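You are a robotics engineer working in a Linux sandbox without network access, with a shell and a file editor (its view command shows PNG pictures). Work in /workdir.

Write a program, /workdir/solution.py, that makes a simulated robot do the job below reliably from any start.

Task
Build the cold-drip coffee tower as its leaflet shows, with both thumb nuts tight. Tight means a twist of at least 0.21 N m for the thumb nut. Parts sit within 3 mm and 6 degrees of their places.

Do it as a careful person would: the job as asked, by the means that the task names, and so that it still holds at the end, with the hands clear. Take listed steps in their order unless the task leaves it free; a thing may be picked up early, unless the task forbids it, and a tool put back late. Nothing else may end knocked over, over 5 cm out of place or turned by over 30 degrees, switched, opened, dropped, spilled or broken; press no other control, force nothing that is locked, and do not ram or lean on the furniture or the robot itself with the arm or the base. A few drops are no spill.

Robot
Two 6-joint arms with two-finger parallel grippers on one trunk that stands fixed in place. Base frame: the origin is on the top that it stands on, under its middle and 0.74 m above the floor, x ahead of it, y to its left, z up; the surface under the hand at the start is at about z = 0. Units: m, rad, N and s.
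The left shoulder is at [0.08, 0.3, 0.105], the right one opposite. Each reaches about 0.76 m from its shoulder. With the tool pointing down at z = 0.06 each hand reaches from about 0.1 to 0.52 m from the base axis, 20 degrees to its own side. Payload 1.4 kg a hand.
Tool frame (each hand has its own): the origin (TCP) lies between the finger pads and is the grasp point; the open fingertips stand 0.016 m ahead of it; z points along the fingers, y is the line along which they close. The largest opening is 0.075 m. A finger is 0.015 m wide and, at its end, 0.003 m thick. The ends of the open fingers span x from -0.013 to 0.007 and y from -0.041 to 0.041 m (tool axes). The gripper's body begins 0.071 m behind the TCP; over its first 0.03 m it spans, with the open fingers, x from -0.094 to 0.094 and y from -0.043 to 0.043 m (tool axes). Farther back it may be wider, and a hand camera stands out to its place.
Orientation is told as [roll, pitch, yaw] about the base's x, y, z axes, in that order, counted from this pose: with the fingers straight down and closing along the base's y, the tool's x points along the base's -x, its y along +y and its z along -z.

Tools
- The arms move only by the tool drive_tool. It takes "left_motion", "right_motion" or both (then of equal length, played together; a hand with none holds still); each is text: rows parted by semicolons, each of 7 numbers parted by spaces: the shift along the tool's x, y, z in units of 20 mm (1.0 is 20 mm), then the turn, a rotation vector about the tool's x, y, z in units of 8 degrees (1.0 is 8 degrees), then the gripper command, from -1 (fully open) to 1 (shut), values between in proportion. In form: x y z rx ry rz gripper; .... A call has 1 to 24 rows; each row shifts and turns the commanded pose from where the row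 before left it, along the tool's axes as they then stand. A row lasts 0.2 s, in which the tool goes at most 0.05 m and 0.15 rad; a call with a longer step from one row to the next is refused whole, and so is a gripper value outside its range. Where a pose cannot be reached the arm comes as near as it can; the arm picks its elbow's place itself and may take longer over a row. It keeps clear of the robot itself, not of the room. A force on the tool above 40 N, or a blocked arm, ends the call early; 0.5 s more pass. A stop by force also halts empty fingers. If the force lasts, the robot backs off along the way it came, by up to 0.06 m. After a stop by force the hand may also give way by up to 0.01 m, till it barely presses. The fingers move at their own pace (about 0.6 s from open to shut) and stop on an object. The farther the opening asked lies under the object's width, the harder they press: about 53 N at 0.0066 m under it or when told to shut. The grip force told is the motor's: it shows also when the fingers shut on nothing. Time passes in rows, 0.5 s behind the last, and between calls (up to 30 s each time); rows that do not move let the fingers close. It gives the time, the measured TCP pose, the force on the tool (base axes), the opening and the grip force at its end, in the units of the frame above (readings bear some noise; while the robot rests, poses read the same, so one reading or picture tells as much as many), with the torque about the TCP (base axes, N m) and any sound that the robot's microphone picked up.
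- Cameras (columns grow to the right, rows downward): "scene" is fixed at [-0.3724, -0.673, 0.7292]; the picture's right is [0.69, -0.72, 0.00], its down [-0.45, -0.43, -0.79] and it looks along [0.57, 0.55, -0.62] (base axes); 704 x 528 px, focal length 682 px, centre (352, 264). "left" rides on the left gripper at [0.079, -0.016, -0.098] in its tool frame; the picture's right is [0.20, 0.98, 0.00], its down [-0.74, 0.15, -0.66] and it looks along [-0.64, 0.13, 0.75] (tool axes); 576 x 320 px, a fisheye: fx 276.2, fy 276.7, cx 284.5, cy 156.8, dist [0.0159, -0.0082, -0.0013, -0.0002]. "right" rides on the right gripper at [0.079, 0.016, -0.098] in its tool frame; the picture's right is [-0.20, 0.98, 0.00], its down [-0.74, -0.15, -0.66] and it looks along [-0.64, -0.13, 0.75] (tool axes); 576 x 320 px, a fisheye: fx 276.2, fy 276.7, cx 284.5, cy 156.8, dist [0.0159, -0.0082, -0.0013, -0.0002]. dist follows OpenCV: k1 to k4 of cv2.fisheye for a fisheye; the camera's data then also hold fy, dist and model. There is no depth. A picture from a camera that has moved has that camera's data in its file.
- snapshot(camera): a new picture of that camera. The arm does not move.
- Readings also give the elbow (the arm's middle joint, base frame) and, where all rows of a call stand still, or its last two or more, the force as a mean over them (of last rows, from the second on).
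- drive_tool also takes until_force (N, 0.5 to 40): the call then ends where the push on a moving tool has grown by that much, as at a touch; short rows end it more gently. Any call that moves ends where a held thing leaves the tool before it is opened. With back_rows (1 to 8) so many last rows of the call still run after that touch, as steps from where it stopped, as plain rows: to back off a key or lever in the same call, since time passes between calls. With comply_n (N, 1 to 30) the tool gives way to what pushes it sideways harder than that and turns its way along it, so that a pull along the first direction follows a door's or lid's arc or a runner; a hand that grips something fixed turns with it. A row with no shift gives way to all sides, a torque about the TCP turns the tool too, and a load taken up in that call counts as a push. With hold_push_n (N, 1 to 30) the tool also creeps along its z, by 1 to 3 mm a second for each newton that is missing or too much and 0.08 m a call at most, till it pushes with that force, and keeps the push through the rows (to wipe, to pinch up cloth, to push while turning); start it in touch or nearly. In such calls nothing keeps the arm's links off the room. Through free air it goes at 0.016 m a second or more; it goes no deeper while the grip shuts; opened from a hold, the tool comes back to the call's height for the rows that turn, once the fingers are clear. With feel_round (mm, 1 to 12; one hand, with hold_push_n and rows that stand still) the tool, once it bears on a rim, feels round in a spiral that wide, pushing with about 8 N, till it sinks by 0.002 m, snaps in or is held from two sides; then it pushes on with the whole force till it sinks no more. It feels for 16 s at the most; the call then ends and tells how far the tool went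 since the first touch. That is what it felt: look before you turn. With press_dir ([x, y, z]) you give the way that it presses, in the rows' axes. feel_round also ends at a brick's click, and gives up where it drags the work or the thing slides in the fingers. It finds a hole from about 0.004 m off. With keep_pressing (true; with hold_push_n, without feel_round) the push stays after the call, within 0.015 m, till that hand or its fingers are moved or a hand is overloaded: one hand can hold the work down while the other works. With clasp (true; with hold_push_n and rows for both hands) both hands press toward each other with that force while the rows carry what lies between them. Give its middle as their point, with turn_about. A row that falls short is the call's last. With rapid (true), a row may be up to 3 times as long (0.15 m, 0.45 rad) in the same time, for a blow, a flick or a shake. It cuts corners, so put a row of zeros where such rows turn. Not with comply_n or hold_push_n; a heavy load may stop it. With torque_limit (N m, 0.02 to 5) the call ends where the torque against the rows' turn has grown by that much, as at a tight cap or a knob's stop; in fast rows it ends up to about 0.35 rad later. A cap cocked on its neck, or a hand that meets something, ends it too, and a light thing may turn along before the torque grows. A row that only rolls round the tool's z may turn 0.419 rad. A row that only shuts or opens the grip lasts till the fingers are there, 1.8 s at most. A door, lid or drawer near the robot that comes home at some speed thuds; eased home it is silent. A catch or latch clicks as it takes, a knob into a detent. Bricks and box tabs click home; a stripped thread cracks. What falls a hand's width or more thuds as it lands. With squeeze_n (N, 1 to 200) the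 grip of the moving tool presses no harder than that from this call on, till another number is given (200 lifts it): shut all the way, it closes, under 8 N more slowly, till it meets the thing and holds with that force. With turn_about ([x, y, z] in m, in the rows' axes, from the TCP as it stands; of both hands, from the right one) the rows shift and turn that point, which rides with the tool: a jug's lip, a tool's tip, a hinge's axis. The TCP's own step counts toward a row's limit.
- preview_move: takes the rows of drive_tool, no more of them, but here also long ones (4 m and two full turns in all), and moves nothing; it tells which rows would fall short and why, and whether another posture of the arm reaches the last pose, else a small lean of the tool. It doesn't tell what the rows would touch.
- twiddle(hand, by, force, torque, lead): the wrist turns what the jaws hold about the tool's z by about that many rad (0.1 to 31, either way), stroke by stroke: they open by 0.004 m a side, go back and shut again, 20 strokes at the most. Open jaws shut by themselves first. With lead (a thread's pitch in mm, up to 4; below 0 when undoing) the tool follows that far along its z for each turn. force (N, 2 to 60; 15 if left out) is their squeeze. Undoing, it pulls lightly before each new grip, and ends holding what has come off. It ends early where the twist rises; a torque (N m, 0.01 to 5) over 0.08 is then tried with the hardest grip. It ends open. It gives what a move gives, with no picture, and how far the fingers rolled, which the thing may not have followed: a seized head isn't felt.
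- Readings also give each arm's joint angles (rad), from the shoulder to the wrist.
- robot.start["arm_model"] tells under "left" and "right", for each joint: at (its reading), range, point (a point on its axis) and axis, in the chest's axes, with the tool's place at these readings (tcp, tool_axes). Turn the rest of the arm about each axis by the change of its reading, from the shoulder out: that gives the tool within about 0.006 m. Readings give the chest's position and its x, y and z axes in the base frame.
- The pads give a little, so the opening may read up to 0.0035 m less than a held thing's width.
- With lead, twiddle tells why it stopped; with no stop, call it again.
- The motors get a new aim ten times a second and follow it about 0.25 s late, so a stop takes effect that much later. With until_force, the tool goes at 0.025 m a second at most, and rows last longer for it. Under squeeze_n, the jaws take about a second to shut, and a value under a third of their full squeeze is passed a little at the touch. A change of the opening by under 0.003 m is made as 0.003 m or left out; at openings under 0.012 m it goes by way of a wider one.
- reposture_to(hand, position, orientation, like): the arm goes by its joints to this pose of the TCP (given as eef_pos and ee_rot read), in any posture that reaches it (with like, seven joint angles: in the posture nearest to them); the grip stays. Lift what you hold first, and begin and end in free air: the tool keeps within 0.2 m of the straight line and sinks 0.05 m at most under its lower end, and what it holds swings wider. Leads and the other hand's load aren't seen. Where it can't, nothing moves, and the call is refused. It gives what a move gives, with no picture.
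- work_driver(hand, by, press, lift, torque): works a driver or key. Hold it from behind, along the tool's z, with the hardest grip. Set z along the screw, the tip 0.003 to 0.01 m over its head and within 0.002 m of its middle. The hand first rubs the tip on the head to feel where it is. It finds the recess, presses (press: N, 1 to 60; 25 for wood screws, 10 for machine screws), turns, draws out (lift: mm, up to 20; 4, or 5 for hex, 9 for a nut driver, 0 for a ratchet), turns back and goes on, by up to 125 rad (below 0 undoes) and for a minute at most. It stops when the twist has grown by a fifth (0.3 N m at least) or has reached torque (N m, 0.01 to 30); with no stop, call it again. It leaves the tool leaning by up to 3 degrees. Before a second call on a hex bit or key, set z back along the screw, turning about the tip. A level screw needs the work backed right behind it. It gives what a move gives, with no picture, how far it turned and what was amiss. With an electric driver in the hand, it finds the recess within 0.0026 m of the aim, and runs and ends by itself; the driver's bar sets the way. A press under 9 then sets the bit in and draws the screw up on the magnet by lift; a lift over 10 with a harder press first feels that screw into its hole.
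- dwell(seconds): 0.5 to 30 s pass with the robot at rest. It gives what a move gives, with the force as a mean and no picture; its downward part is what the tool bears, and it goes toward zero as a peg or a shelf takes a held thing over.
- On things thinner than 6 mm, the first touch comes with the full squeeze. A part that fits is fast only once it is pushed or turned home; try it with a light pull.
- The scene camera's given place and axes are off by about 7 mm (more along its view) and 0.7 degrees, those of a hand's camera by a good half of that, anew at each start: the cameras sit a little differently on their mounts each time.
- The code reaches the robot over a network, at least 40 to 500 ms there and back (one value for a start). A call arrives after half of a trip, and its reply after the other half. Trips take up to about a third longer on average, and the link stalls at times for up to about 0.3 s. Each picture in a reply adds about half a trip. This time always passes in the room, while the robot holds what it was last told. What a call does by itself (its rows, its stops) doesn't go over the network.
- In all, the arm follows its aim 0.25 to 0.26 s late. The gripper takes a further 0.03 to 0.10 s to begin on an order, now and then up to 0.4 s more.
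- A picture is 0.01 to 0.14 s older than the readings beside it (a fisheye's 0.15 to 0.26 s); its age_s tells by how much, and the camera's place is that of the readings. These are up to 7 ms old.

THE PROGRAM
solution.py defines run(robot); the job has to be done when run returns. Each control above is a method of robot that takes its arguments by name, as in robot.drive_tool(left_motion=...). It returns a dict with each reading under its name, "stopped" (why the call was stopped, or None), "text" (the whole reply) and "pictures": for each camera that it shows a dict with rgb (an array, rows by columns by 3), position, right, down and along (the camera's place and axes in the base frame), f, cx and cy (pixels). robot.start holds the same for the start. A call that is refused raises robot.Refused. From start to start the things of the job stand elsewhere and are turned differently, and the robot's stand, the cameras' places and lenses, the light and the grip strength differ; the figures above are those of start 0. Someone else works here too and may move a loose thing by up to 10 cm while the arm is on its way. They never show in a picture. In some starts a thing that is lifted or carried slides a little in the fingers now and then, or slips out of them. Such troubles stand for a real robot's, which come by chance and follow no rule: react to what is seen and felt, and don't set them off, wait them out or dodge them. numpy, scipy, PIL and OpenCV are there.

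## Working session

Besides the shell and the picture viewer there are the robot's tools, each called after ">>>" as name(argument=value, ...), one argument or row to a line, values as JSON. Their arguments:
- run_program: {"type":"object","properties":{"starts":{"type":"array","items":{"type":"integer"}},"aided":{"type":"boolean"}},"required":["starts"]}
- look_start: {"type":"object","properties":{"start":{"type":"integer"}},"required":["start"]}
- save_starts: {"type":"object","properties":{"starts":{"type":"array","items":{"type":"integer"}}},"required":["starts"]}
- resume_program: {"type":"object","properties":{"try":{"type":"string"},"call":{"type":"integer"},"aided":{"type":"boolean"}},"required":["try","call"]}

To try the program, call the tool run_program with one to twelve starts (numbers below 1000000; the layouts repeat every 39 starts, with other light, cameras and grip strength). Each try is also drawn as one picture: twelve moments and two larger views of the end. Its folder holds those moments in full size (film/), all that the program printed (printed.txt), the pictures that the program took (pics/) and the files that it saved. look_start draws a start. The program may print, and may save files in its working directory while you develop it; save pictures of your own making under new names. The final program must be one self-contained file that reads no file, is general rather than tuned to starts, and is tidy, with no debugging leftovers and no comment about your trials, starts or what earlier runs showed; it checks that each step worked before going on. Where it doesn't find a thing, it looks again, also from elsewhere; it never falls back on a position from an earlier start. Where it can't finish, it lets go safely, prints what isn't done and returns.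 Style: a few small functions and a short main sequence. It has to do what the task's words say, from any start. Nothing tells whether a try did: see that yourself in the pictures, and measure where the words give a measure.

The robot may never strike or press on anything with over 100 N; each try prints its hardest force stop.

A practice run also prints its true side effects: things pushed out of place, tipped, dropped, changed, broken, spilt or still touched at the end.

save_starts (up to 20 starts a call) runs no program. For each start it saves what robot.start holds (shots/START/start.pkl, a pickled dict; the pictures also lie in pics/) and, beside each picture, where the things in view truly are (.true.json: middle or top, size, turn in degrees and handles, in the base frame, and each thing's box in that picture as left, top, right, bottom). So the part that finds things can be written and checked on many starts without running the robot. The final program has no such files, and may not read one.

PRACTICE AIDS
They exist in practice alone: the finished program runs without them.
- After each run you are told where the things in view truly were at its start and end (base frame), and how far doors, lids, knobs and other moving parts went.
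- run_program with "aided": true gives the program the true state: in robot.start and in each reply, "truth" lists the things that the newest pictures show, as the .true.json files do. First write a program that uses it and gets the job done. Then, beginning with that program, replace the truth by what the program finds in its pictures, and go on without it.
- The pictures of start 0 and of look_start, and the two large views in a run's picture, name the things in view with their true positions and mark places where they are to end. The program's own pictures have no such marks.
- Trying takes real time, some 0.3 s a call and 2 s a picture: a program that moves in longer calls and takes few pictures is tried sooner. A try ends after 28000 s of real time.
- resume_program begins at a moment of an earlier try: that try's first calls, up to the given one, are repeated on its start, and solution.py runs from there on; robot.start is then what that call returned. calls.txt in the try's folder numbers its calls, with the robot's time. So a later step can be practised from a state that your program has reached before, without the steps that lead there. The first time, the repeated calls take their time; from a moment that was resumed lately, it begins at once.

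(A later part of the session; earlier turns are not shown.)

```bash
cd /workdir; cat src/g_find.py src/h_plan.py
```

```text
# ---------------------------------------------------------------- finding things

FIXTURES = ('board', 'leaflet')
# Things that look the same upside down.
EVEN = ('tube', 'shelf')
# How a loose thing may rest: the tilts of its axis, and whether that tilt is free to change.
ATTITUDES = [([0], 0), ([.2, .4, .8], 1), ([np.pi / 2], 0), ([np.pi], 0)]
POSTURES = {'board': 1, 'leaflet': 1, 'base': 2, 'shelf': 2, 'tube': 3}


class Votes:
    """For each cell of the space over the table, the share of the views that show each material there."""
    LOW, HIGH = np.array([0, -.7, -.016]), np.array([.68, .76, .104])

    def __init__(self, views, known, cell):
        self.cell, self.shape = cell, ((self.HIGH - self.LOW) / cell).round().astype(int)
        self.cells = np.indices(self.shape).reshape(3, -1).T * cell + self.LOW
        shares, self.counts = np.zeros((len(self.cells), len(TINTS)), np.uint16), np.zeros(len(self.cells), np.float32)
        coarse = np.mgrid[2:320:4, 2:576:4][::-1].reshape(2, -1).T
        for view in views:
            depth = np.where(view.inside(coarse), view.cast(known + view.limbs, view.rays(coarse))[0], 0)
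            depth = ndimage.minimum_filter(depth.reshape(80, 144), 3)
            column, row = view.pixels(self.cells).round().astype(int).T
            seen = np.flatnonzero((column >= 0) & (column < 576) & (row >= 0) & (row < 320))
            seen = seen[norm(self.cells[seen] - view.pose[:3, 3], axis=1) < depth[row[seen] // 4, column[seen] // 4]]
            shares[seen] += view.materials[row[seen], column[seen]]
            self.counts[seen] += 1
        self.shares = shares / (255 * self.counts[:, None] + np.float32(128))

    def mismatch(self, poses, points, colours, expected):
        """How little the votes around each pose follow those that a thing would get: 0 fully, 1 not at all."""
        cells = np.clip(((carry(poses, points) - self.LOW) / self.cell + .5).astype(int), 0, self.shape - 1)
        shares = self.shares[np.ravel_multi_index(np.moveaxis(cells, -1, 0), self.shape), colours]
        pattern = (expected - expected.mean()) / expected.std()
        return 1 - shares @ pattern / len(pattern) / np.hypot(shares.std(-1), .1)


@lru_cache(None)
def template(kind):
    """Points in and around a thing, counted from its middle, each with a colour and the votes that it would get."""
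    thing, rng = Thing(kind, shift()), np.random.default_rng(0)
    points = thing.points[rng.integers(len(thing.points), size=9000)]
    points = points + rng.normal(0, {'board': (.06, .06, .004), 'leaflet': .04, 'base': .02}.get(kind, .012), points.shape)
    points = points[(points[:, 2] > -.012) & (points[:, 2] < .09)]
    shares = np.zeros((len(points), len(COLOURS) + 1))
    for heading, tilt in zip(np.arange(24) * 2.4, np.linspace(.3, 1.1, 24)):
        for_each = pointing(np.sin(heading) if kind == 'leaflet' else heading, tilt)[:3, 2]
        eye = thing.middle - for_each * (3 if kind == 'board' else .4)
        shares[np.arange(len(points)), thing.meet(eye, unit(points - eye))[1]] += 1 / 24
    weights = shares[:, :len(TINTS)].mean(0)
    colours = rng.choice(len(TINTS), len(points), p=unit(weights ** .35 * (weights > .08 * weights.max())) ** 2)
    expected = shares[np.arange(len(points)), colours]
    chosen = rng.choice(len(points), 500, replace=False, p=unit(.3 + abs(expected - .4)) ** 2)
    return points[chosen] - thing.middle, colours[chosen], expected[chosen]


def distinct(poses, costs, count, gap):
    """The numbers of cheap poses that differ in place or in the way they point, with not too many in one place."""
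    costs, chosen = costs.copy(), []
    while len(chosen) < count and costs.min() < np.inf:
        chosen.append(costs.argmin())
        turned, away = norm(poses[:, :3, 2:] - poses[chosen[-1], :3, 2:], axis=1).T * [[2], [1 / gap]]
        costs += np.where(np.hypot(turned, away) < 1, np.inf, (away < 4) * .6 / count)
    return chosen


def guesses(votes, kind, tilts, free, rng):
    """The likeliest poses of a kind of thing in one attitude, found by climbing from random ones."""
    thing, (points, colours, expected) = Thing(kind, shift()), template(kind)
    count, size, main = 6000, norm(points, axis=1).mean(), np.bincount(colours, expected).argmax()
    seeds = votes.cells[(votes.shares[:, main] > .35) & (votes.counts > 1)]
    if not len(seeds):
        return []
    yaws, rolls = rng.uniform(-np.pi, np.pi, (2, count)) * (.02 if kind in FIXTURES else 1)
    poses = shift(*seeds[rng.integers(len(seeds), size=count)].T) @ spin(2, yaws) @ spin(1, rng.choice(tilts, count)) @ spin(2, rolls)
    poses = poses @ shift(*-rng.choice(points[(colours == main) & (expected > .6)], count).T)
    lowest = carry(poses, thing.points[::1 + len(thing.points) // 80] - thing.middle)[..., 2].min(1)
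    poses[:, 2, 3] += rng.choice([0] if kind in FIXTURES else [0, .01, .01, .035], count) - lowest
    costs = votes.mismatch(poses, points[:200], colours[:200], expected[:200])
    for keep, rounds, reach in (200, 14, .3), (50, 25, .15), (20, 40, .06):
        poses = poses[distinct(poses, costs, keep, .3 * size)]
        costs = votes.mismatch(poses, points, colours, expected)
        for _ in range(rounds):
            steps = rng.normal(0, reach, (len(poses), 6)) * (rng.random((len(poses), 6)) < .5)
            tried = nudge(steps * ([size, size, 0, 0, 0, .3] if kind in FIXTURES else [size, size, .02, free, free, 1]))
            tried[:, :3, :3], tried[:, :3, 3] = tried[:, :3, :3] @ poses[:, :3, :3], tried[:, :3, 3] + poses[:, :3, 3]
            new = votes.mismatch(tried, points, colours, expected)
            poses[new < costs], costs = tried[new < costs], np.minimum(new, costs)
    return [(costs[i], poses[i] @ shift(*-thing.middle)) for i in distinct(poses, costs, 7, .5 * size)]


def showing(views, thing, scene):
    """The nearest views in which a thing is mostly in sight."""
    def share(view):
        points = carry(inv(view.pose) @ view.pose_of(thing), thing.points[::1 + len(thing.points) // 40])
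        free = view.cast(scene + view.limbs, unit(points))[0] > norm(points, axis=1) - .01
        return (free & view.inside(view.pixels(carry(view.pose, points)))).mean()

    views = sorted(views, key=lambda view: norm(view.pose[:3, 3] - thing.centre))
    return list(islice((view for view in views if share(view) > (.2 if thing.kind in FIXTURES else .45)), 9))


def explained(views, thing, scene):
    """By how much area, on average over the views, a thing makes the pictures look more as they do."""
    gains = [0]
    for view in views:
        spots = view.pixels(carry(view.pose_of(thing), thing.points))
        low, high = np.maximum(spots.min(0), 0).astype(int), np.minimum(spots.max(0) + 1, [576, 320]).astype(int)
        stride = 1 + int(np.prod(np.maximum(high - low, 0)) ** .5 / 50)
        pixels = np.mgrid[low[0]:high[0]:stride, low[1]:high[1]:stride].reshape(2, -1).T
        rays = view.rays(pixels)
        (reach, _, colour), (behind, _, usual) = view.cast([thing], rays), view.cast(scene + view.limbs, rays)
        shown = (reach < behind + .002) & view.inside(pixels)
        likely = np.c_[view.materials[pixels[shown, 1], pixels[shown, 0]] / 255, np.full(shown.sum(), .2)]
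        rows = np.arange(len(likely))
        gains.append((likely[rows, colour[shown]] - likely[rows, usual[shown]]) @ (reach[shown] * stride / view.focal[0]) ** 2)
    return sum(gains) / (len(views) + .5)


def plausible(thing, scene):
    """1 for a thing that rests upright on others; less if it hovers, sinks into them or is upside down."""
    gap = min(other.distance(carry(thing.pose, thing.points)).min() for other in scene)
    return (.3 + .7 * np.exp(-(gap / .0045) ** 4)) * (.7 if thing.pose[2, 2] < -.2 else 1)


class Guess:
    """A thing fitted alone to the views, starting from a pose, with a score for how well it accounts for them."""

    def __init__(self, kind, pose, views, scene, level=False):
        self.thing = thing = Thing(kind, pose)
        self.views, self.support = showing(views, thing, scene), 0
        spread = [8, 8, .1, .01, .01, 1.5] if kind in FIXTURES else [3, 3, .2, .05, .05, 5] if level else [3, 3, 3, 5, 5, 5]
        root = adjoint(shift(*thing.middle)) * np.multiply(spread, [MM] * 3 + [DEG] * 3)
        if self.views:
            count, support = fit(self.views, [thing], scene, [], root @ root.T, rounds=4, noise=2.)[1][thing]
            self.support = support * count / (count + 20) * (1.12 if level else 1)
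        self.rate(scene)

    def rate(self, scene):
        self.score = self.support * plausible(self.thing, scene) * explained(self.views, self.thing, scene)


def levelled(thing, scene):
    """The pose of a nearly upright thing when it stands level on what is under its middle."""
    x, y, z = thing.centre
    heights = [z - other.meet(carry(inv(other.pose), np.array([[x, y, z]]))[0], -other.pose[2:3, :3])[0][0] for other in scene]
    return shift(x, y, max(0, *heights)) @ spin(2, np.arctan2(thing.pose[1, 0], thing.pose[0, 0])) @ shift(*-thing.middle * [1, 1, 0])


def polished(best, scene, rng):
    """The best of a guess and of fits that start near it."""
    kind, middle = best.thing.kind, shift(*best.thing.middle)
    tries, lean = {'board': (12, 0), 'leaflet': (12, 0), 'nut': (36, .6)}.get(kind, (7, .12))
    for _ in range(tries):
        if best.support > .72:
            break
        step = rng.normal(0, [.002, .002, .002, lean, lean, .05] if lean else [.015, .015, 0, 0, 0, .03])
        best = max(best, Guess(kind, best.thing.pose @ middle @ nudge(step) @ inv(middle), best.views, scene), key=lambda guess: guess.score)
    if best.thing.pose[2, 2] < -.2:
        flipped = best.thing.pose @ middle @ shift(z=.002 * (kind == 'nut')) @ spin(0, np.pi) @ inv(middle) @ shift(z=-.002 * (kind == 'nut'))
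        best = max(best, Guess(kind, flipped, best.views, scene), key=lambda guess: guess.score)
    if best.thing.pose[2, 2] > .85:
        best = max(best, Guess(kind, levelled(best.thing, scene), best.views, scene, True), key=lambda guess: guess.score)
    return best


def haunts(rig, thing):
    """Where a thing that has gone missing may be: where it was last seen, where it stood before, and in the tower."""
    poses = [] if thing.rested is None else [thing.pose, thing.rested]
    for step in STEPS:
        if poses and step.kind == thing.kind and rig.one('base') in rig.things:
            poses += [rig.one('base').pose @ shift(step.x * MM, 0, z * MM) for z in range(int(step.seat), int(step.rim) + 7, 6)]
    return poses


def find(rig, views, kinds, need):
    """Looks in the views for the lost things of some kinds; tells whether any showed with the needed support."""
    for view in views:
        view.locate()
    scene, wanted, count = rig.things + rig.fixed, [thing for thing in rig.lost if thing.kind in kinds], len(rig.lost)
    cell = .008 if all(thing.kind in ('base', *FIXTURES) for thing in wanted) else .0045
    votes = Votes(views, [thing for thing in scene if thing.kind not in ('table', 'board')], cell)
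    options = [Guess(thing.kind, pose, views, scene) for thing in wanted for pose in haunts(rig, thing)]
    for kind in sorted({thing.kind for thing in wanted}):
        found = [guess for attitude in ATTITUDES[:POSTURES.get(kind)] for guess in guesses(votes, kind, *attitude, rig.rng)]
        options += [Guess(kind, pose, views, scene) for cost, pose in found if cost < min(cost for cost, _ in found) + .27]
    while options:
        best = max(options, key=lambda guess: guess.score)
        options.remove(best)
        best = polished(best, scene, rig.rng) if best.support > .17 and best.score > 0 else best
        rig.guesses = getattr(rig, 'guesses', []) + [best]  # DEV
        if best.support > need and best.score > 0:
            thing = next(thing for thing in rig.lost if thing.kind == best.thing.kind)
            thing.local = thing.rested = best.thing.pose
            thing.unclear = best.support < (.72 if thing.kind == 'nut' else .52)
            best.thing = thing  # DEV
            rig.lost.remove(thing)
            rig.doubt(thing, (8, 8, .1, .01, .01, 1)) if thing.kind in FIXTURES else rig.loosen(thing, 1.5)
            scene = rig.things + rig.fixed
            options = [guess for guess in options if any(guess.thing.kind == other.kind for other in rig.lost)]
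            for guess in options:
                if norm(guess.thing.centre - thing.centre) < .2:
                    guess.rate(scene)
    return len(rig.lost) < count


# ---------------------------------------------------------------- planning

# The leaflet's steps. In mm on the base: where a part goes, the height at which it rests, the height at
# which it begins to fit closely, and how far it may slide home by itself; then the part that centres it.
Step = namedtuple('Step', 'kind x seat rim drop within')
STEPS = [Step('carafe', 0, 25, 28, 0, None),
         Step('tube', -75, 25, 219, 45, None), Step('tube', 75, 25, 219, 45, None),
         Step('shelf', 0, 105, 219, 30, None),
         Step('grounds', 0, 99, 115, 0, None), Step('strainer', 0, 119.5, 153, 12, 'grounds'),
         Step('tube', -75, 115, 219, 20, None), Step('tube', 75, 115, 219, 20, None),
         Step('shelf', 0, 195, 219, 0, None),
         Step('nut', -75, 213, 219, 0, None), Step('nut', 75, 213, 219, 0, None),
         Step('flask', 0, 184.5, 194.5, 0, None), Step('lid', 0, 256, 263, 0, 'flask')]
# How round parts are held, in mm: their width, the point of the fingers that meets their axis, and its heights.
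HOLDS = {'carafe': (58, 0, (36, 50)), 'tube': (18, 6, (65, 71)), 'grounds': (52, 0, (36, 44)),
         'strainer': (43.4, 7, (37, 42)), 'flask': (58, 0, (48, 62)), 'lid': (18, 9, (24, 27)),
         'nut': (27.6, 10, (10, 11.5, 13))}
UP = np.array([0, 0, 1.])


class Seat(Thing):
    """A part as it would rest on the base or on the board."""

    def __init__(self, kind, holder, local, rim=0., drop=0.):
        super().__init__(kind, local)
        self.holder, self.rim, self.drop = holder, rim, drop

    def above(self, height):
        """The shift that raises a pose square off the holder."""
        return shift(*self.holder.pose[:3, 2] * height)


def seat_of(rig, step):
    x, y = rig.one(step.within).local[:2, 3] / 2 if step.within else (step.x * MM, 0)
    return Seat(step.kind, rig.one('base'), shift(x, y, step.seat * MM), (step.rim - step.seat) * MM, step.drop * MM)


def free_seats(rig, thing, attitudes):
    """Places on the board with room all round, where a part can rest in one of some attitudes."""
    board, seats = rig.one('board'), []
    others = [other for other in rig.things if other not in (thing, board)] + [Thing('board', board.pose, board.solids[2:])]
    for x, y, yaw, which in rig.rng.uniform([-.15, -.41, -np.pi, 0], [.15, .41, np.pi, len(attitudes)], (500, 4)):
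        local = shift(x, y) @ spin(2, yaw) @ attitudes[int(which)] @ shift(*-thing.middle)
        points = carry(local, thing.points)
        seat = Seat(thing.kind, board, shift(z=.01 - points[:, 2].min()) @ local)
        points = carry(seat.pose, thing.points[::3]) if (abs(points[:, :2]) < [.158, .42]).all() else None
        if points is not None and min(other.distance(points).min() for other in others) > .025:
            seats.append(seat)
    return seats[:60]


def attitudes(kind):
    """The ways in which a part rests safely: the flask only lying, flat parts only upright."""
    return [spin(1, np.pi / 2)] if kind == 'flask' else [shift()] + [spin(1, np.pi / 2)] * (kind not in ('shelf', 'lid'))


def grasps(kind):
    """Tool poses in a part's own frame, with their costs, for each width between the fingers."""
    if kind == 'shelf':
        arms = [(x, 0, heading) for x in (46, 57) for heading in (0, np.pi)]
        ring = [(28.7 * np.cos(a), 28.7 * np.sin(a), a + side * np.pi / 2) for a in np.arange(50, 131, 10) * DEG for side in (-1, 1)]
        sets = [(28, 10, (10, 12), arms, 0), (16, 10, (10, 12), ring, 1)]
    else:
        sets = [(*HOLDS[kind], [(0, 0, 0)], 0)]
    for width, depth, heights, spots, cost in sets:
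        options = [(shift(x * MM, y * MM, z * MM) @ pointing(heading, tilt * DEG) @ shift(MM, 0, -depth * MM),
                    cost + (z - heights[0]) / heights[0] * 3 + (tilt / 70) ** 2)
                   for x, y, heading in spots for z in heights for tilt in [*range(-100, 101, 5), -120, 120, -140, 140]]
        yield width * MM, *map(np.array, zip(*options))


def turns(kind):
    """The turns about its axis that leave a part as it is."""
    return spin(2, np.arange(0, 360, 180 if kind == 'shelf' else 10) * DEG)


def spread(width):
    """The opening that clears a part."""
    return min(OPEN, width + (.013 if width < .017 else .02))


def backed(poses, distance):
    """Tool poses drawn back and up."""
    return shift(*np.moveaxis(distance * unit(UP - poses[..., :3, 2]), -1, 0)) @ poses


def tighter(space, poses, ease):
    """Lowers the ease of each way, which is 0 where it is blocked, to what these tool poses on it leave."""
    ease, open_ = ease.copy(), ease > 0
    q = solve(space.arm.stand, poses[open_])
    ease[open_] = np.minimum(ease[open_], np.maximum(np.minimum(space(q) / .003, (space.arm.slack(q) - .035) / .08), 0))
    return ease


def strain(ease):
    return np.where(ease > 0, 3 * np.exp(-ease), np.inf)


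def pick_costs(space, tools):
    """What it costs to come to each tool pose, and to lift a part from there."""
    ease = np.full(tools.shape[:-2], 9.)
    for poses in tools, backed(tools, .02), backed(tools, .05), shift(z=.035) @ tools:
        ease = tighter(space, poses, ease)
    return strain(ease)


def put_costs(space, tools, seat):
    """What it costs to lower a part to each tool pose at its seat, and how far above it to let go."""
    ease, best, drop = np.full(tools.shape[:-2], 9.), np.full(tools.shape[:-2], np.inf), np.zeros(tools.shape[:-2])
    top = seat.rim + .02
    for height in np.r_[np.linspace(top, seat.drop, 2 + int(top / .035))[:-1], np.linspace(seat.drop, 0, 1 + int(seat.drop / .0059))]:
        poses = seat.above(height) @ tools
        ease = tighter(space, poses, ease)
        if height <= seat.drop:
            cost = strain(tighter(space, backed(poses, .045), tighter(space, backed(poses, .02), ease))) + height / .012
            best, drop = np.minimum(best, cost), np.where(cost < best, height, drop)
    return best, drop


def lone_space(rig, arm, *openings, skip=()):
    """The room of an empty hand while the other arm is parked."""
    other = rig.other(arm)
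    things = [thing for thing in rig.things if thing is not arm.held and thing not in skip]
    return Space(arm, things + [rig.mast] + other.things(mirrored(other, PARK), SHUT), openings)


Grasp = namedtuple('Grasp', 'cost arm thing pose width')


def best_grasps(rig, things, seat, skip=()):
    """For each of the things, the cheapest way to take it such that it can be put in the seat; cheapest first."""
    best = {thing: Grasp(np.inf, None, thing, None, None) for thing in things}
    near = [thing for thing in things if norm(thing.centre - seat.centre) < .06]
    for arm in rig.arms:
        for width, poses, costs in grasps(seat.kind):
            turned = turns(seat.kind)[:, None] @ poses
            costs = costs + put_costs(lone_space(rig, arm, width, spread(width), skip=[*skip, *near]), seat.pose @ turned, seat)[0].min(0)
            turned, costs = turned[:, costs < np.inf], costs[costs < np.inf]
            for thing in things if len(costs) else ():
                total = costs + pick_costs(lone_space(rig, arm, spread(width), skip=skip), thing.pose @ turned)
                total += rig.rng.uniform(0, rig.setbacks, total.shape)
                index = np.unravel_index(total.argmin(), total.shape)
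                if total[index] < best[thing].cost:
                    best[thing] = Grasp(total[index], arm, thing, turned[index], width)
    return sorted(best.values(), key=lambda grasp: grasp.cost)


def detour(rig, things, seat):
    """For a part that cannot go straight to its seat: a grasp, and a place to set it down and take it anew."""
    thing = things[rig.rng.integers(len(things))]
    onward = best_grasps(rig, free_seats(rig, thing, attitudes(thing.kind)), seat, [thing])
    for later in sorted(onward, key=lambda grasp: min(grasp.cost, 30) + norm(grasp.thing.centre - thing.centre) / .1):
        grasp = best_grasps(rig, [thing], later.thing)[0]
        if grasp.cost < np.inf:
            return grasp, later.thing
    raise Trouble('no way to take the %s' % seat.kind)


def vantage(rig, arm, points, keep_clear=(), across=UP, slope=.35):
    """Joint angles from which an arm's camera has a good view of some points, best at right angles to a line."""
    count, rng, middle = 6000, rig.rng, np.mean(points, 0)
    sight = unit(np.c_[rng.uniform(-.8, .8, count), rng.uniform(-.35, .1, count), np.ones(count)])
    reach = rng.uniform(.12, .32, count)
    tools = shift(*middle) @ pointing(rng.uniform(-2.6, 2.6, count), rng.uniform(-.9, 1.1, count)) @ spin(0, rng.normal(0, .25, count))
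    tools = tools @ shift(*-carry(arm.camera, sight * reach[:, None]).T)
    q, cameras = solve(arm.stand, tools), tools @ arm.camera
    seen, lines = carry(inv(cameras), np.array(points)), unit(middle - cameras[:, :3, 3])
    cost = reach / .06 + ((lines[:, 2] + slope) / .3) ** 2 + np.nan_to_num(abs(q - arm.q).max(1))
    cost += 4 * (unit(lines[:, :2]) @ unit(across[:2])) ** 2
    cost += 3 * (abs(seen[..., :2]) > seen[..., 2:] * [1.2, .5]).any(-1).sum(1)
    order = np.argsort(cost + 99 * (arm.slack(q) < .06))[:500]
    order = order[rig.space(arm, more=keep_clear)(q[order]) > .012][:60]
    screens = [thing for thing in rig.things if thing.kind not in FIXTURES] + rig.other(arm).things()
    for i in order:
        eye, own = cameras[i, :3, 3], Thing('hand', tools[i], hand(arm.side, 4))
        rays = np.vstack([point + np.outer(np.linspace(.03, norm(eye - point) - .025, 30), unit(eye - point)) for point in points])
        gaps = np.min([thing.distance(rays) for thing in screens + [own]], 0).reshape(len(points), -1).min(1)
        cost[i] += 5 * np.clip(1 - gaps / .008, 0, 1).sum()
    return q[order[cost[order].argmin()]] if len(order) else mirrored(arm, PARK)
```

```bash
cd /workdir; cat src/i_work.py src/j_nuts.py src/y_job.py
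```

```text
# ---------------------------------------------------------------- taking and putting

# Doubts in mm and degrees: of a part in the fingers, in the tool's axes, and of the tower after a touch.
GRIPPED, SLIPPED, JOGGED = (1.5, .3, 1.5, .5, 2, .5), (1.5, .1, 1.5, .2, 2, .2), (1.5, 1.5, .2, .4, .4, .8)


def park(rig, arm):
    rig.travel(arm, mirrored(arm, PARK), None if arm.held else SHUT)


def confirm(rig, *needed):
    """Makes sure that the last pictures showed the needed things, and missed none of the loose ones."""
    for thing in rig.things:
        count, support = rig.support[thing]
        if count > 20 and support < .33 if thing in needed else thing.missed > 14 and not thing.holder and thing.kind not in FIXTURES:
            rig.lose(thing)
            raise Trouble('the %s is not where it was' % thing.kind)


def track(rig, thing, pivot, *arms):
    """Looks at a part that may have slid up or down, or swung about the y axis of a pivot."""
    def catch(views):
        scene = [each for each in rig.things + rig.fixed if each is not thing]
        best = Guess(thing.kind, thing.pose, views, scene)
        if best.support < .42:
            swings = pivot @ spin(1, np.array([0, -.2, .2, -.4, .4])) @ inv(pivot) @ thing.pose
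            tries = [Guess(thing.kind, shift(z=z) @ pose, views, scene) for z in np.arange(-.042, .03, .007) for pose in swings]
            best = max([best] + [guess for guess in tries if guess.support > best.support + .08], key=lambda guess: guess.score)
        if best.support > .3 and abs(carry(best.thing.pose, thing.points) - carry(thing.pose, thing.points))[:, 2].mean() > .003:
            thing.local = thing.local @ inv(thing.pose) @ best.thing.pose
            rig.loosen(thing, 1.5, fresh=True)

    rig.look(*arms, first=catch)


def inspect(rig, thing):
    """Settles the pose of a part that was not seen clearly, with close pictures from several sides."""
    arm, views = rig.arms[int(thing.centre[1] < 0)], []
    park(rig, rig.other(arm))
    for heading in np.arange(4) * np.pi / 4:
        rig.travel(arm, vantage(rig, arm, [thing.centre], across=spin(2, heading)[:3, 0], slope=.7), SHUT)
        views.append(rig.snap(arm))
        rig.absorb(views[-1:])
    for view in views:
        view.locate()
    scene = [each for each in rig.things + rig.fixed if each is not thing]
    thing.local, thing.unclear = polished(Guess(thing.kind, thing.pose, views, scene), scene, rig.rng).thing.pose, False
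    rig.loosen(thing, 1, fresh=True)


def feel(rig, arm):
    """Makes sure that a held part is still between the fingers."""
    if abs(arm.width + .001 - arm.grasp.width) > .004:
        thing = arm.held
        rig.lose(thing)
        raise Trouble('the %s is not between the fingers' % thing.kind)


def watch(rig, arm, *others):
    """Measures how a part sits in the fingers; gives how far it has slid since it was taken."""
    feel(rig, arm)
    rig.doubt(arm.held, SLIPPED, inv(arm.held.local))
    track(rig, arm.held, arm.pose, arm, *others)
    step = step_of(arm.held.local @ arm.grasp.pose)
    return np.hypot(norm(step[:3]), .03 * norm(step[3:]))


def fitting(kind):
    """The points of a part, in its own frame, that have to meet the tower exactly."""
    return np.array([[-.075, 0, 0], [.075, 0, 0]] if kind == 'shelf' else [[0, 0, .01 * (kind == 'flask')]])


def threaded(rig, thing):
    x, y, z = carry(inv(rig.one('base').pose) @ thing.pose, fitting(thing.kind)).T
    return ((np.hypot(abs(x) - .075, y) < .005) & (z < .215)).any()


def take(rig, grasp):
    """Grips a part and, unless it is on a rod, lifts it; tells whether it is well held."""
    _, arm, thing, pose, width = grasp
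    park(rig, rig.other(arm))
    high = solve(arm.stand, backed(thing.pose @ pose, .11))
    if rig.space(arm, [spread(width)])(high) > .012:
        rig.travel(arm, high, spread(width))
        rig.look(arm)
        confirm(rig)
    rig.travel(arm, solve(arm.stand, backed(thing.pose @ pose, .05)), spread(width))
    rig.loosen(thing, 1)
    for distance, tolerance in (.04, .002), (0, .001):
        rig.look(arm)
        confirm(rig, thing)
        goal = backed(thing.pose @ pose, distance)
        rig.slide(arm, goal, pace=.6)
        rig.creep(arm, goal, [goal[:3, 3]], tolerance)
    rig.look(arm)
    confirm(rig, thing)
    rig.grip(arm, 0, squeeze_n=200)
    off = step_of(inv(arm.pose) @ thing.pose @ pose) * [1, 0, 1, 0, 1, 0]
    thing.rested, arm.held, arm.grasp, thing.holder, thing.local = thing.pose, thing, grasp, arm, nudge(off) @ inv(pose)
    rig.doubt(thing, GRIPPED, inv(thing.local), fresh=True)
    feel(rig, arm)
    if not threaded(rig, thing):
        rig.slide(arm, shift(z=.035) @ arm.pose, pace=.6, free=False)
    if watch(rig, arm) > .009 or rig.support[thing][1] < .3:
        rig.slide(arm, thing.rested @ inv(thing.local), pace=.5, free=False)
        release(rig, arm, thing.rested)
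        raise Trouble('the %s slid in the fingers' % thing.kind)


def release(rig, arm, pose):
    """Opens the fingers, draws them back and looks whether the part has come to rest in this pose."""
    thing, pivot = arm.held, arm.pose
    rig.grip(arm, spread(arm.grasp.width))
    arm.held, thing.holder, thing.local, thing.missed = None, None, pose, 0
    rig.loosen(thing, 1.2, fresh=True)
    rig.doubt(rig.one('base'), JOGGED)
    rig.slide(arm, backed(arm.pose, .045), pace=.7, free=False)
    track(rig, thing, pivot, *rig.arms)
    confirm(rig, thing)


def way_down(rig, arm, seat):
    """The cost of putting the held part in a seat, the best turn about its axis, and how far above it to let go."""
    spins, width = turns(seat.kind), arm.grasp.width
    costs, drops = put_costs(lone_space(rig, arm, width, spread(width)), seat.pose @ spins @ inv(arm.held.local), seat)
    return costs.min(), spins[costs.argmin()], drops[costs.argmin()]


def set_down(rig, arm, seats=()):
    """Puts the held part on the board: in one of some seats, or else wherever there is room."""
    thing, as_held = arm.held, nudge(step_of(arm.held.pose) * [0, 0, 0, 1, 1, 1])
    for ways in attitudes(thing.kind)[:1], attitudes(thing.kind), [as_held]:
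        seats = [*seats, *sorted(free_seats(rig, thing, ways), key=lambda seat: norm(seat.centre - thing.centre))]
    for seat in seats:
        cost, turn, _ = way_down(rig, arm, seat)
        if cost < np.inf:
            park(rig, rig.other(arm))
            rig.travel(arm, solve(arm.stand, seat.above(.02) @ seat.pose @ turn @ inv(thing.local)))
            watch(rig, arm)
            rig.slide(arm, seat.above(-.001) @ seat.pose @ turn @ inv(thing.local), pace=.4, free=False)
            return release(rig, arm, seat.pose @ turn)
    raise Trouble('no place to set the %s down' % thing.kind)


def enter(rig, arm, seat, turn, drop):
    """Lines the held part up over its seat, with the other camera watching; tells whether it went in."""
    thing, watcher, base, spots = arm.held, rig.other(arm), seat.holder, fitting(seat.kind)

    def part(height):
        return seat.above(height) @ seat.pose @ turn

    def tool(height):
        return part(height) @ inv(thing.local)

    sweep = [tool(seat.rim + .02), tool(seat.rim), tool((seat.rim + drop) / 2), tool(drop), backed(tool(drop), .045)]
    sweep = [each for q in solve(arm.stand, np.array(sweep)) if np.isfinite(q).all() for each in arm.things(q, OPEN)]
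    rig.travel(arm, solve(arm.stand, tool(seat.rim + .02)))
    rig.travel(watcher, vantage(rig, watcher, carry(part(seat.rim), spots), sweep, arm.pose[:3, 2]))
    entry = max(seat.rim - .011, drop)
    for _ in range(4):
        if watch(rig, arm, watcher) > .016 or rig.support[thing][1] < .25:
            return False
        confirm(rig, base)
        rig.slide(arm, tool(seat.rim + .005), pace=.5)
        for tolerance in .001, .0007:
            rig.creep(arm, tool(seat.rim + .003), carry(part(seat.rim + .003), spots), tolerance)
            rig.look(arm, watcher)
        rig.slide(arm, tool(entry - .001), pace=.3, free=False)
        rig.doubt(base, JOGGED)
        watch(rig, arm, watcher)
        if (carry(inv(seat.pose) @ thing.pose, spots) - spots)[:, 2].max() < (seat.rim + entry) / 2:
            return True
        rig.slide(arm, tool(seat.rim + .012), pace=.5, free=False)
        rig.doubt(base, JOGGED)
    return False


def put(rig, arm, seat):
    """Puts the held part in its seat in the tower, or back on the board if it does not go in."""
    thing = arm.held
    cost, turn, drop = way_down(rig, arm, seat)
    if threaded(rig, thing):
        turn = max(turns(seat.kind), key=lambda turn: np.trace(inv(thing.pose) @ seat.pose @ turn))
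    elif cost == np.inf or not enter(rig, arm, seat, turn, drop):
        set_down(rig, arm)
        raise Trouble('the %s did not go in' % thing.kind)
    if (inv(seat.pose) @ thing.pose)[2, 3] > drop + .002:
        rig.slide(arm, seat.above(drop) @ seat.pose @ turn @ inv(thing.local), pace=.8, free=False)
        rig.doubt(seat.holder, JOGGED)
        watch(rig, arm, rig.other(arm))
    release(rig, arm, seat.pose @ turn)


def sits(thing, seat):
    """Whether a part is in a seat; a nut may be anywhere on the thread."""
    local = inv(seat.pose) @ thing.pose
    x, y, z = (carry(local, fitting(seat.kind)) - fitting(seat.kind) * np.sign(local[0, 0]) ** [1, 0, 0]).T
    return thing.kind == seat.kind and np.hypot(x, y).max() < .0026 and local[2, 2] > np.cos(5 * DEG) and (
        -.0095 < z[0] < .003 if seat.kind == 'nut' else abs(z).max() < .002)


def mount(rig, step):
    """Makes one try at getting a part into its seat; gives the part if it is there."""
    seat = seat_of(rig, step)
    parts = [thing for thing in rig.things if thing.kind == step.kind and thing.holder is not seat.holder]
    if not any(arm.held for arm in rig.arms) and not any(sits(thing, seat) for thing in parts):
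        parts = [thing for thing in parts if threaded(rig, thing)] or parts
        for thing in parts:
            if thing.unclear:
                inspect(rig, thing)
        grasp = best_grasps(rig, parts, seat)[0]
        if grasp.cost == np.inf:
            grasp, stopover = detour(rig, parts, seat)
            take(rig, grasp)
            return set_down(rig, grasp.arm, [stopover])
        take(rig, grasp)
    for arm in rig.arms:
        if arm.held:
            put(rig, arm, seat)
    for thing in parts:
        if sits(thing, seat):
            rig.fasten(thing, seat.holder)
            return thing
    raise Trouble('the %s does not sit right' % step.kind)


# ---------------------------------------------------------------- the thumb nuts

NUT, PITCH, SEATED, TWIST = .0276, .001, .205, .3
CLOCK = spin(2, -np.arange(0, 360, 5) * DEG)


def longest(good):
    """The length and start of the longest unbroken run in a cycle."""
    return max((np.argmin(np.r_[np.roll(good, -i), False]), i) for i in range(len(good)))


def on_rod(nut, height=None):
    """The frame of a nut on its rod, square with the base."""
    return nut.holder.pose @ shift(.075 * np.sign(nut.local[0, 3]), 0, height or nut.local[2, 3])


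def sweep(rig, nut):
    """For the longest clockwise stroke round a nut: its angle, the arm and its first tool pose in the nut's frame.

    The hands cannot point straight down at that height, so they lean and swing round the rod.
    """
    options = []
    for arm in rig.arms:
        space = lone_space(rig, arm, NUT, NUT + .014, skip=[nut])
        for tilt in range(25, 80, 5):
            tools, ease = CLOCK @ shift(z=.0135) @ pointing(0, tilt * DEG) @ shift(MM, 0, -.01), np.full(len(CLOCK), 9.)
            for poses in on_rod(nut) @ tools, on_rod(nut, SEATED) @ tools, backed(on_rod(nut) @ tools, .025):
                ease = tighter(space, poses, ease)
            length, start = longest(ease > .5)
            options.append((min(length - 1, 26) * 5 * DEG - tilt * 1e-3, arm, tools[start]))
    return max(options, key=lambda option: option[0])


def stroke(rig, arm, nut, angle, firm):
    """Grips a nut, turns it and lets go; gives how far it went and whether the twist stopped it."""
    rig.grip(arm, 0, squeeze_n=40 if firm else 15)
    if abs(arm.width + .0015 - NUT) > .004:
        raise Trouble('the nut is not between the fingers')
    axis, before, part = on_rod(nut), arm.pose, np.linspace(0, angle, 40)
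    arc = solve(arm.stand, axis @ shift(z=-PITCH * part / (2 * np.pi)) @ spin(2, -part) @ inv(axis) @ before)
    try:
        rig.follow(arm, arc[:np.argmin(np.r_[arm.slack(arc) > 0, False])], pace=.3 if firm else 1.25, free=False, torque_limit=TWIST)
        stopped = False
    except Stopped:
        stopped = True
    turned = -step_of(inv(axis) @ arm.pose @ inv(before) @ axis)[5]
    rig.grip(arm, NUT + .014)
    nut.local = shift(z=-PITCH * turned / (2 * np.pi)) @ nut.local
    rig.doubt(nut, (.05, .05, .15, .1, .1, .1))
    rig.doubt(nut.holder, JOGGED)
    return turned, stopped


def screw(rig, nut):
    """Runs a nut down its thread, until the twist has stopped two strokes in a row with the nut on the shelf."""
    angle, arm, start = sweep(rig, nut)
    if angle < 15 * DEG:
        raise Trouble('no room to turn the nut')
    park(rig, rig.other(arm))
    rig.travel(arm, solve(arm.stand, backed(on_rod(nut) @ start, .025)), NUT + .014)
    rig.look(arm)
    stops = 0
    for _ in range(int(12 * 2 * np.pi / angle)):
        rig.slide(arm, on_rod(nut) @ start, pace=1.25)
        rig.look(arm)
        confirm(rig, nut.holder)
        rig.creep(arm, on_rod(nut) @ start, [(on_rod(nut) @ start)[:3, 3]], .0012)
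        down = nut.local[2, 3] < SEATED + .001
        turned, stopped = stroke(rig, arm, nut, angle, down or stops > 0)
        stops = stops + 1 if stopped else 0
        if down and stops > 1 and turned < 20 * DEG:
            return rig.slide(arm, backed(arm.pose, .025), pace=.7)
    raise Trouble('the nut does not get tight')


# ---------------------------------------------------------------- the job

def take_stock(rig):
    """Calibrates the arms and the cameras' colours, and finds the board."""
    views = rig.survey()
    rig.covariance = 4 * calibrate(rig.arms, views)
    for arm in rig.arms:
        arm.gains = balance([view for view in views if view.arm is arm])
    rig.lost = [Thing(kind, shift()) for kind in ['board', 'leaflet', 'base'] + [step.kind for step in STEPS]]
    return views


def look_around(rig):
    """Pictures from all round by each empty hand, from other places each time."""
    views = []
    for arm in rig.arms:
        if not arm.held:
            park(rig, rig.other(arm))
            for q in mirrored(arm, SURVEY + rig.rng.normal(0, .12, SURVEY.shape)):
                if rig.space(arm, [SHUT])(q) > .02:
                    rig.travel(arm, q, SHUT)
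                    views.append(rig.snap(arm))
            park(rig, arm)
    return views


def search(rig, views):
    """Finds the things whose places are not known, the large ones first."""
    if rig.things:
        rig.absorb(views)
        for thing in list(rig.things):
            if rig.support[thing][0] > 60 and rig.support[thing][1] < .3 and not thing.holder and thing.kind not in FIXTURES:
                rig.lose(thing)
    for kinds, needs in (['board'], [.1]), (['leaflet', 'base'], [.48, .3]), (SHAPES, [.48, .36]):
        for need in needs:
            if any(thing.kind in kinds for thing in rig.lost) and find(rig, views, kinds, need):
                rig.absorb(views, 6)
    if rig.lost:
        raise Trouble('the %s is not in sight' % rig.lost[0].kind)


def recover(rig):
    """Gets the hands clear after a setback, and looks for whatever has gone missing."""
    for arm in rig.arms:
        if arm.held and abs(arm.width + .001 - arm.grasp.width) > .004:
            rig.lose(arm.held)
        if not arm.held:
            if arm.opening < SHUT:
                rig.grip(arm, min(arm.width + .016, OPEN))
            away = straight(arm, arm.pose, backed(arm.pose, .04))
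            if rig.space(arm)(arm.q) < .005 and (arm.slack(away) > 0).all():
                rig.follow(arm, away, pace=.6, free=False)
    if rig.lost:
        search(rig, look_around(rig))


def build(rig, done):
    """Works through the leaflet's steps, with a few more tries at each."""
    views = take_stock(rig)
    while len(done) < len(STEPS) and rig.setbacks < 8:
        step = STEPS[len(done)]
        try:
            if views:
                views, first = None, views
                search(rig, first)
            if rig.setbacks:
                recover(rig)
            part = rig.mounted.get(step) or mount(rig, step)
            rig.setbacks += part is None
            rig.mounted[step] = part
            if part and step.kind == 'nut':
                screw(rig, part)
            if part:
                done.append(step)
                rig.setbacks = 0
        except Trouble as trouble:
            print('Setback at the %s: %s.' % (step.kind, trouble))
            rig.setbacks += 1
```

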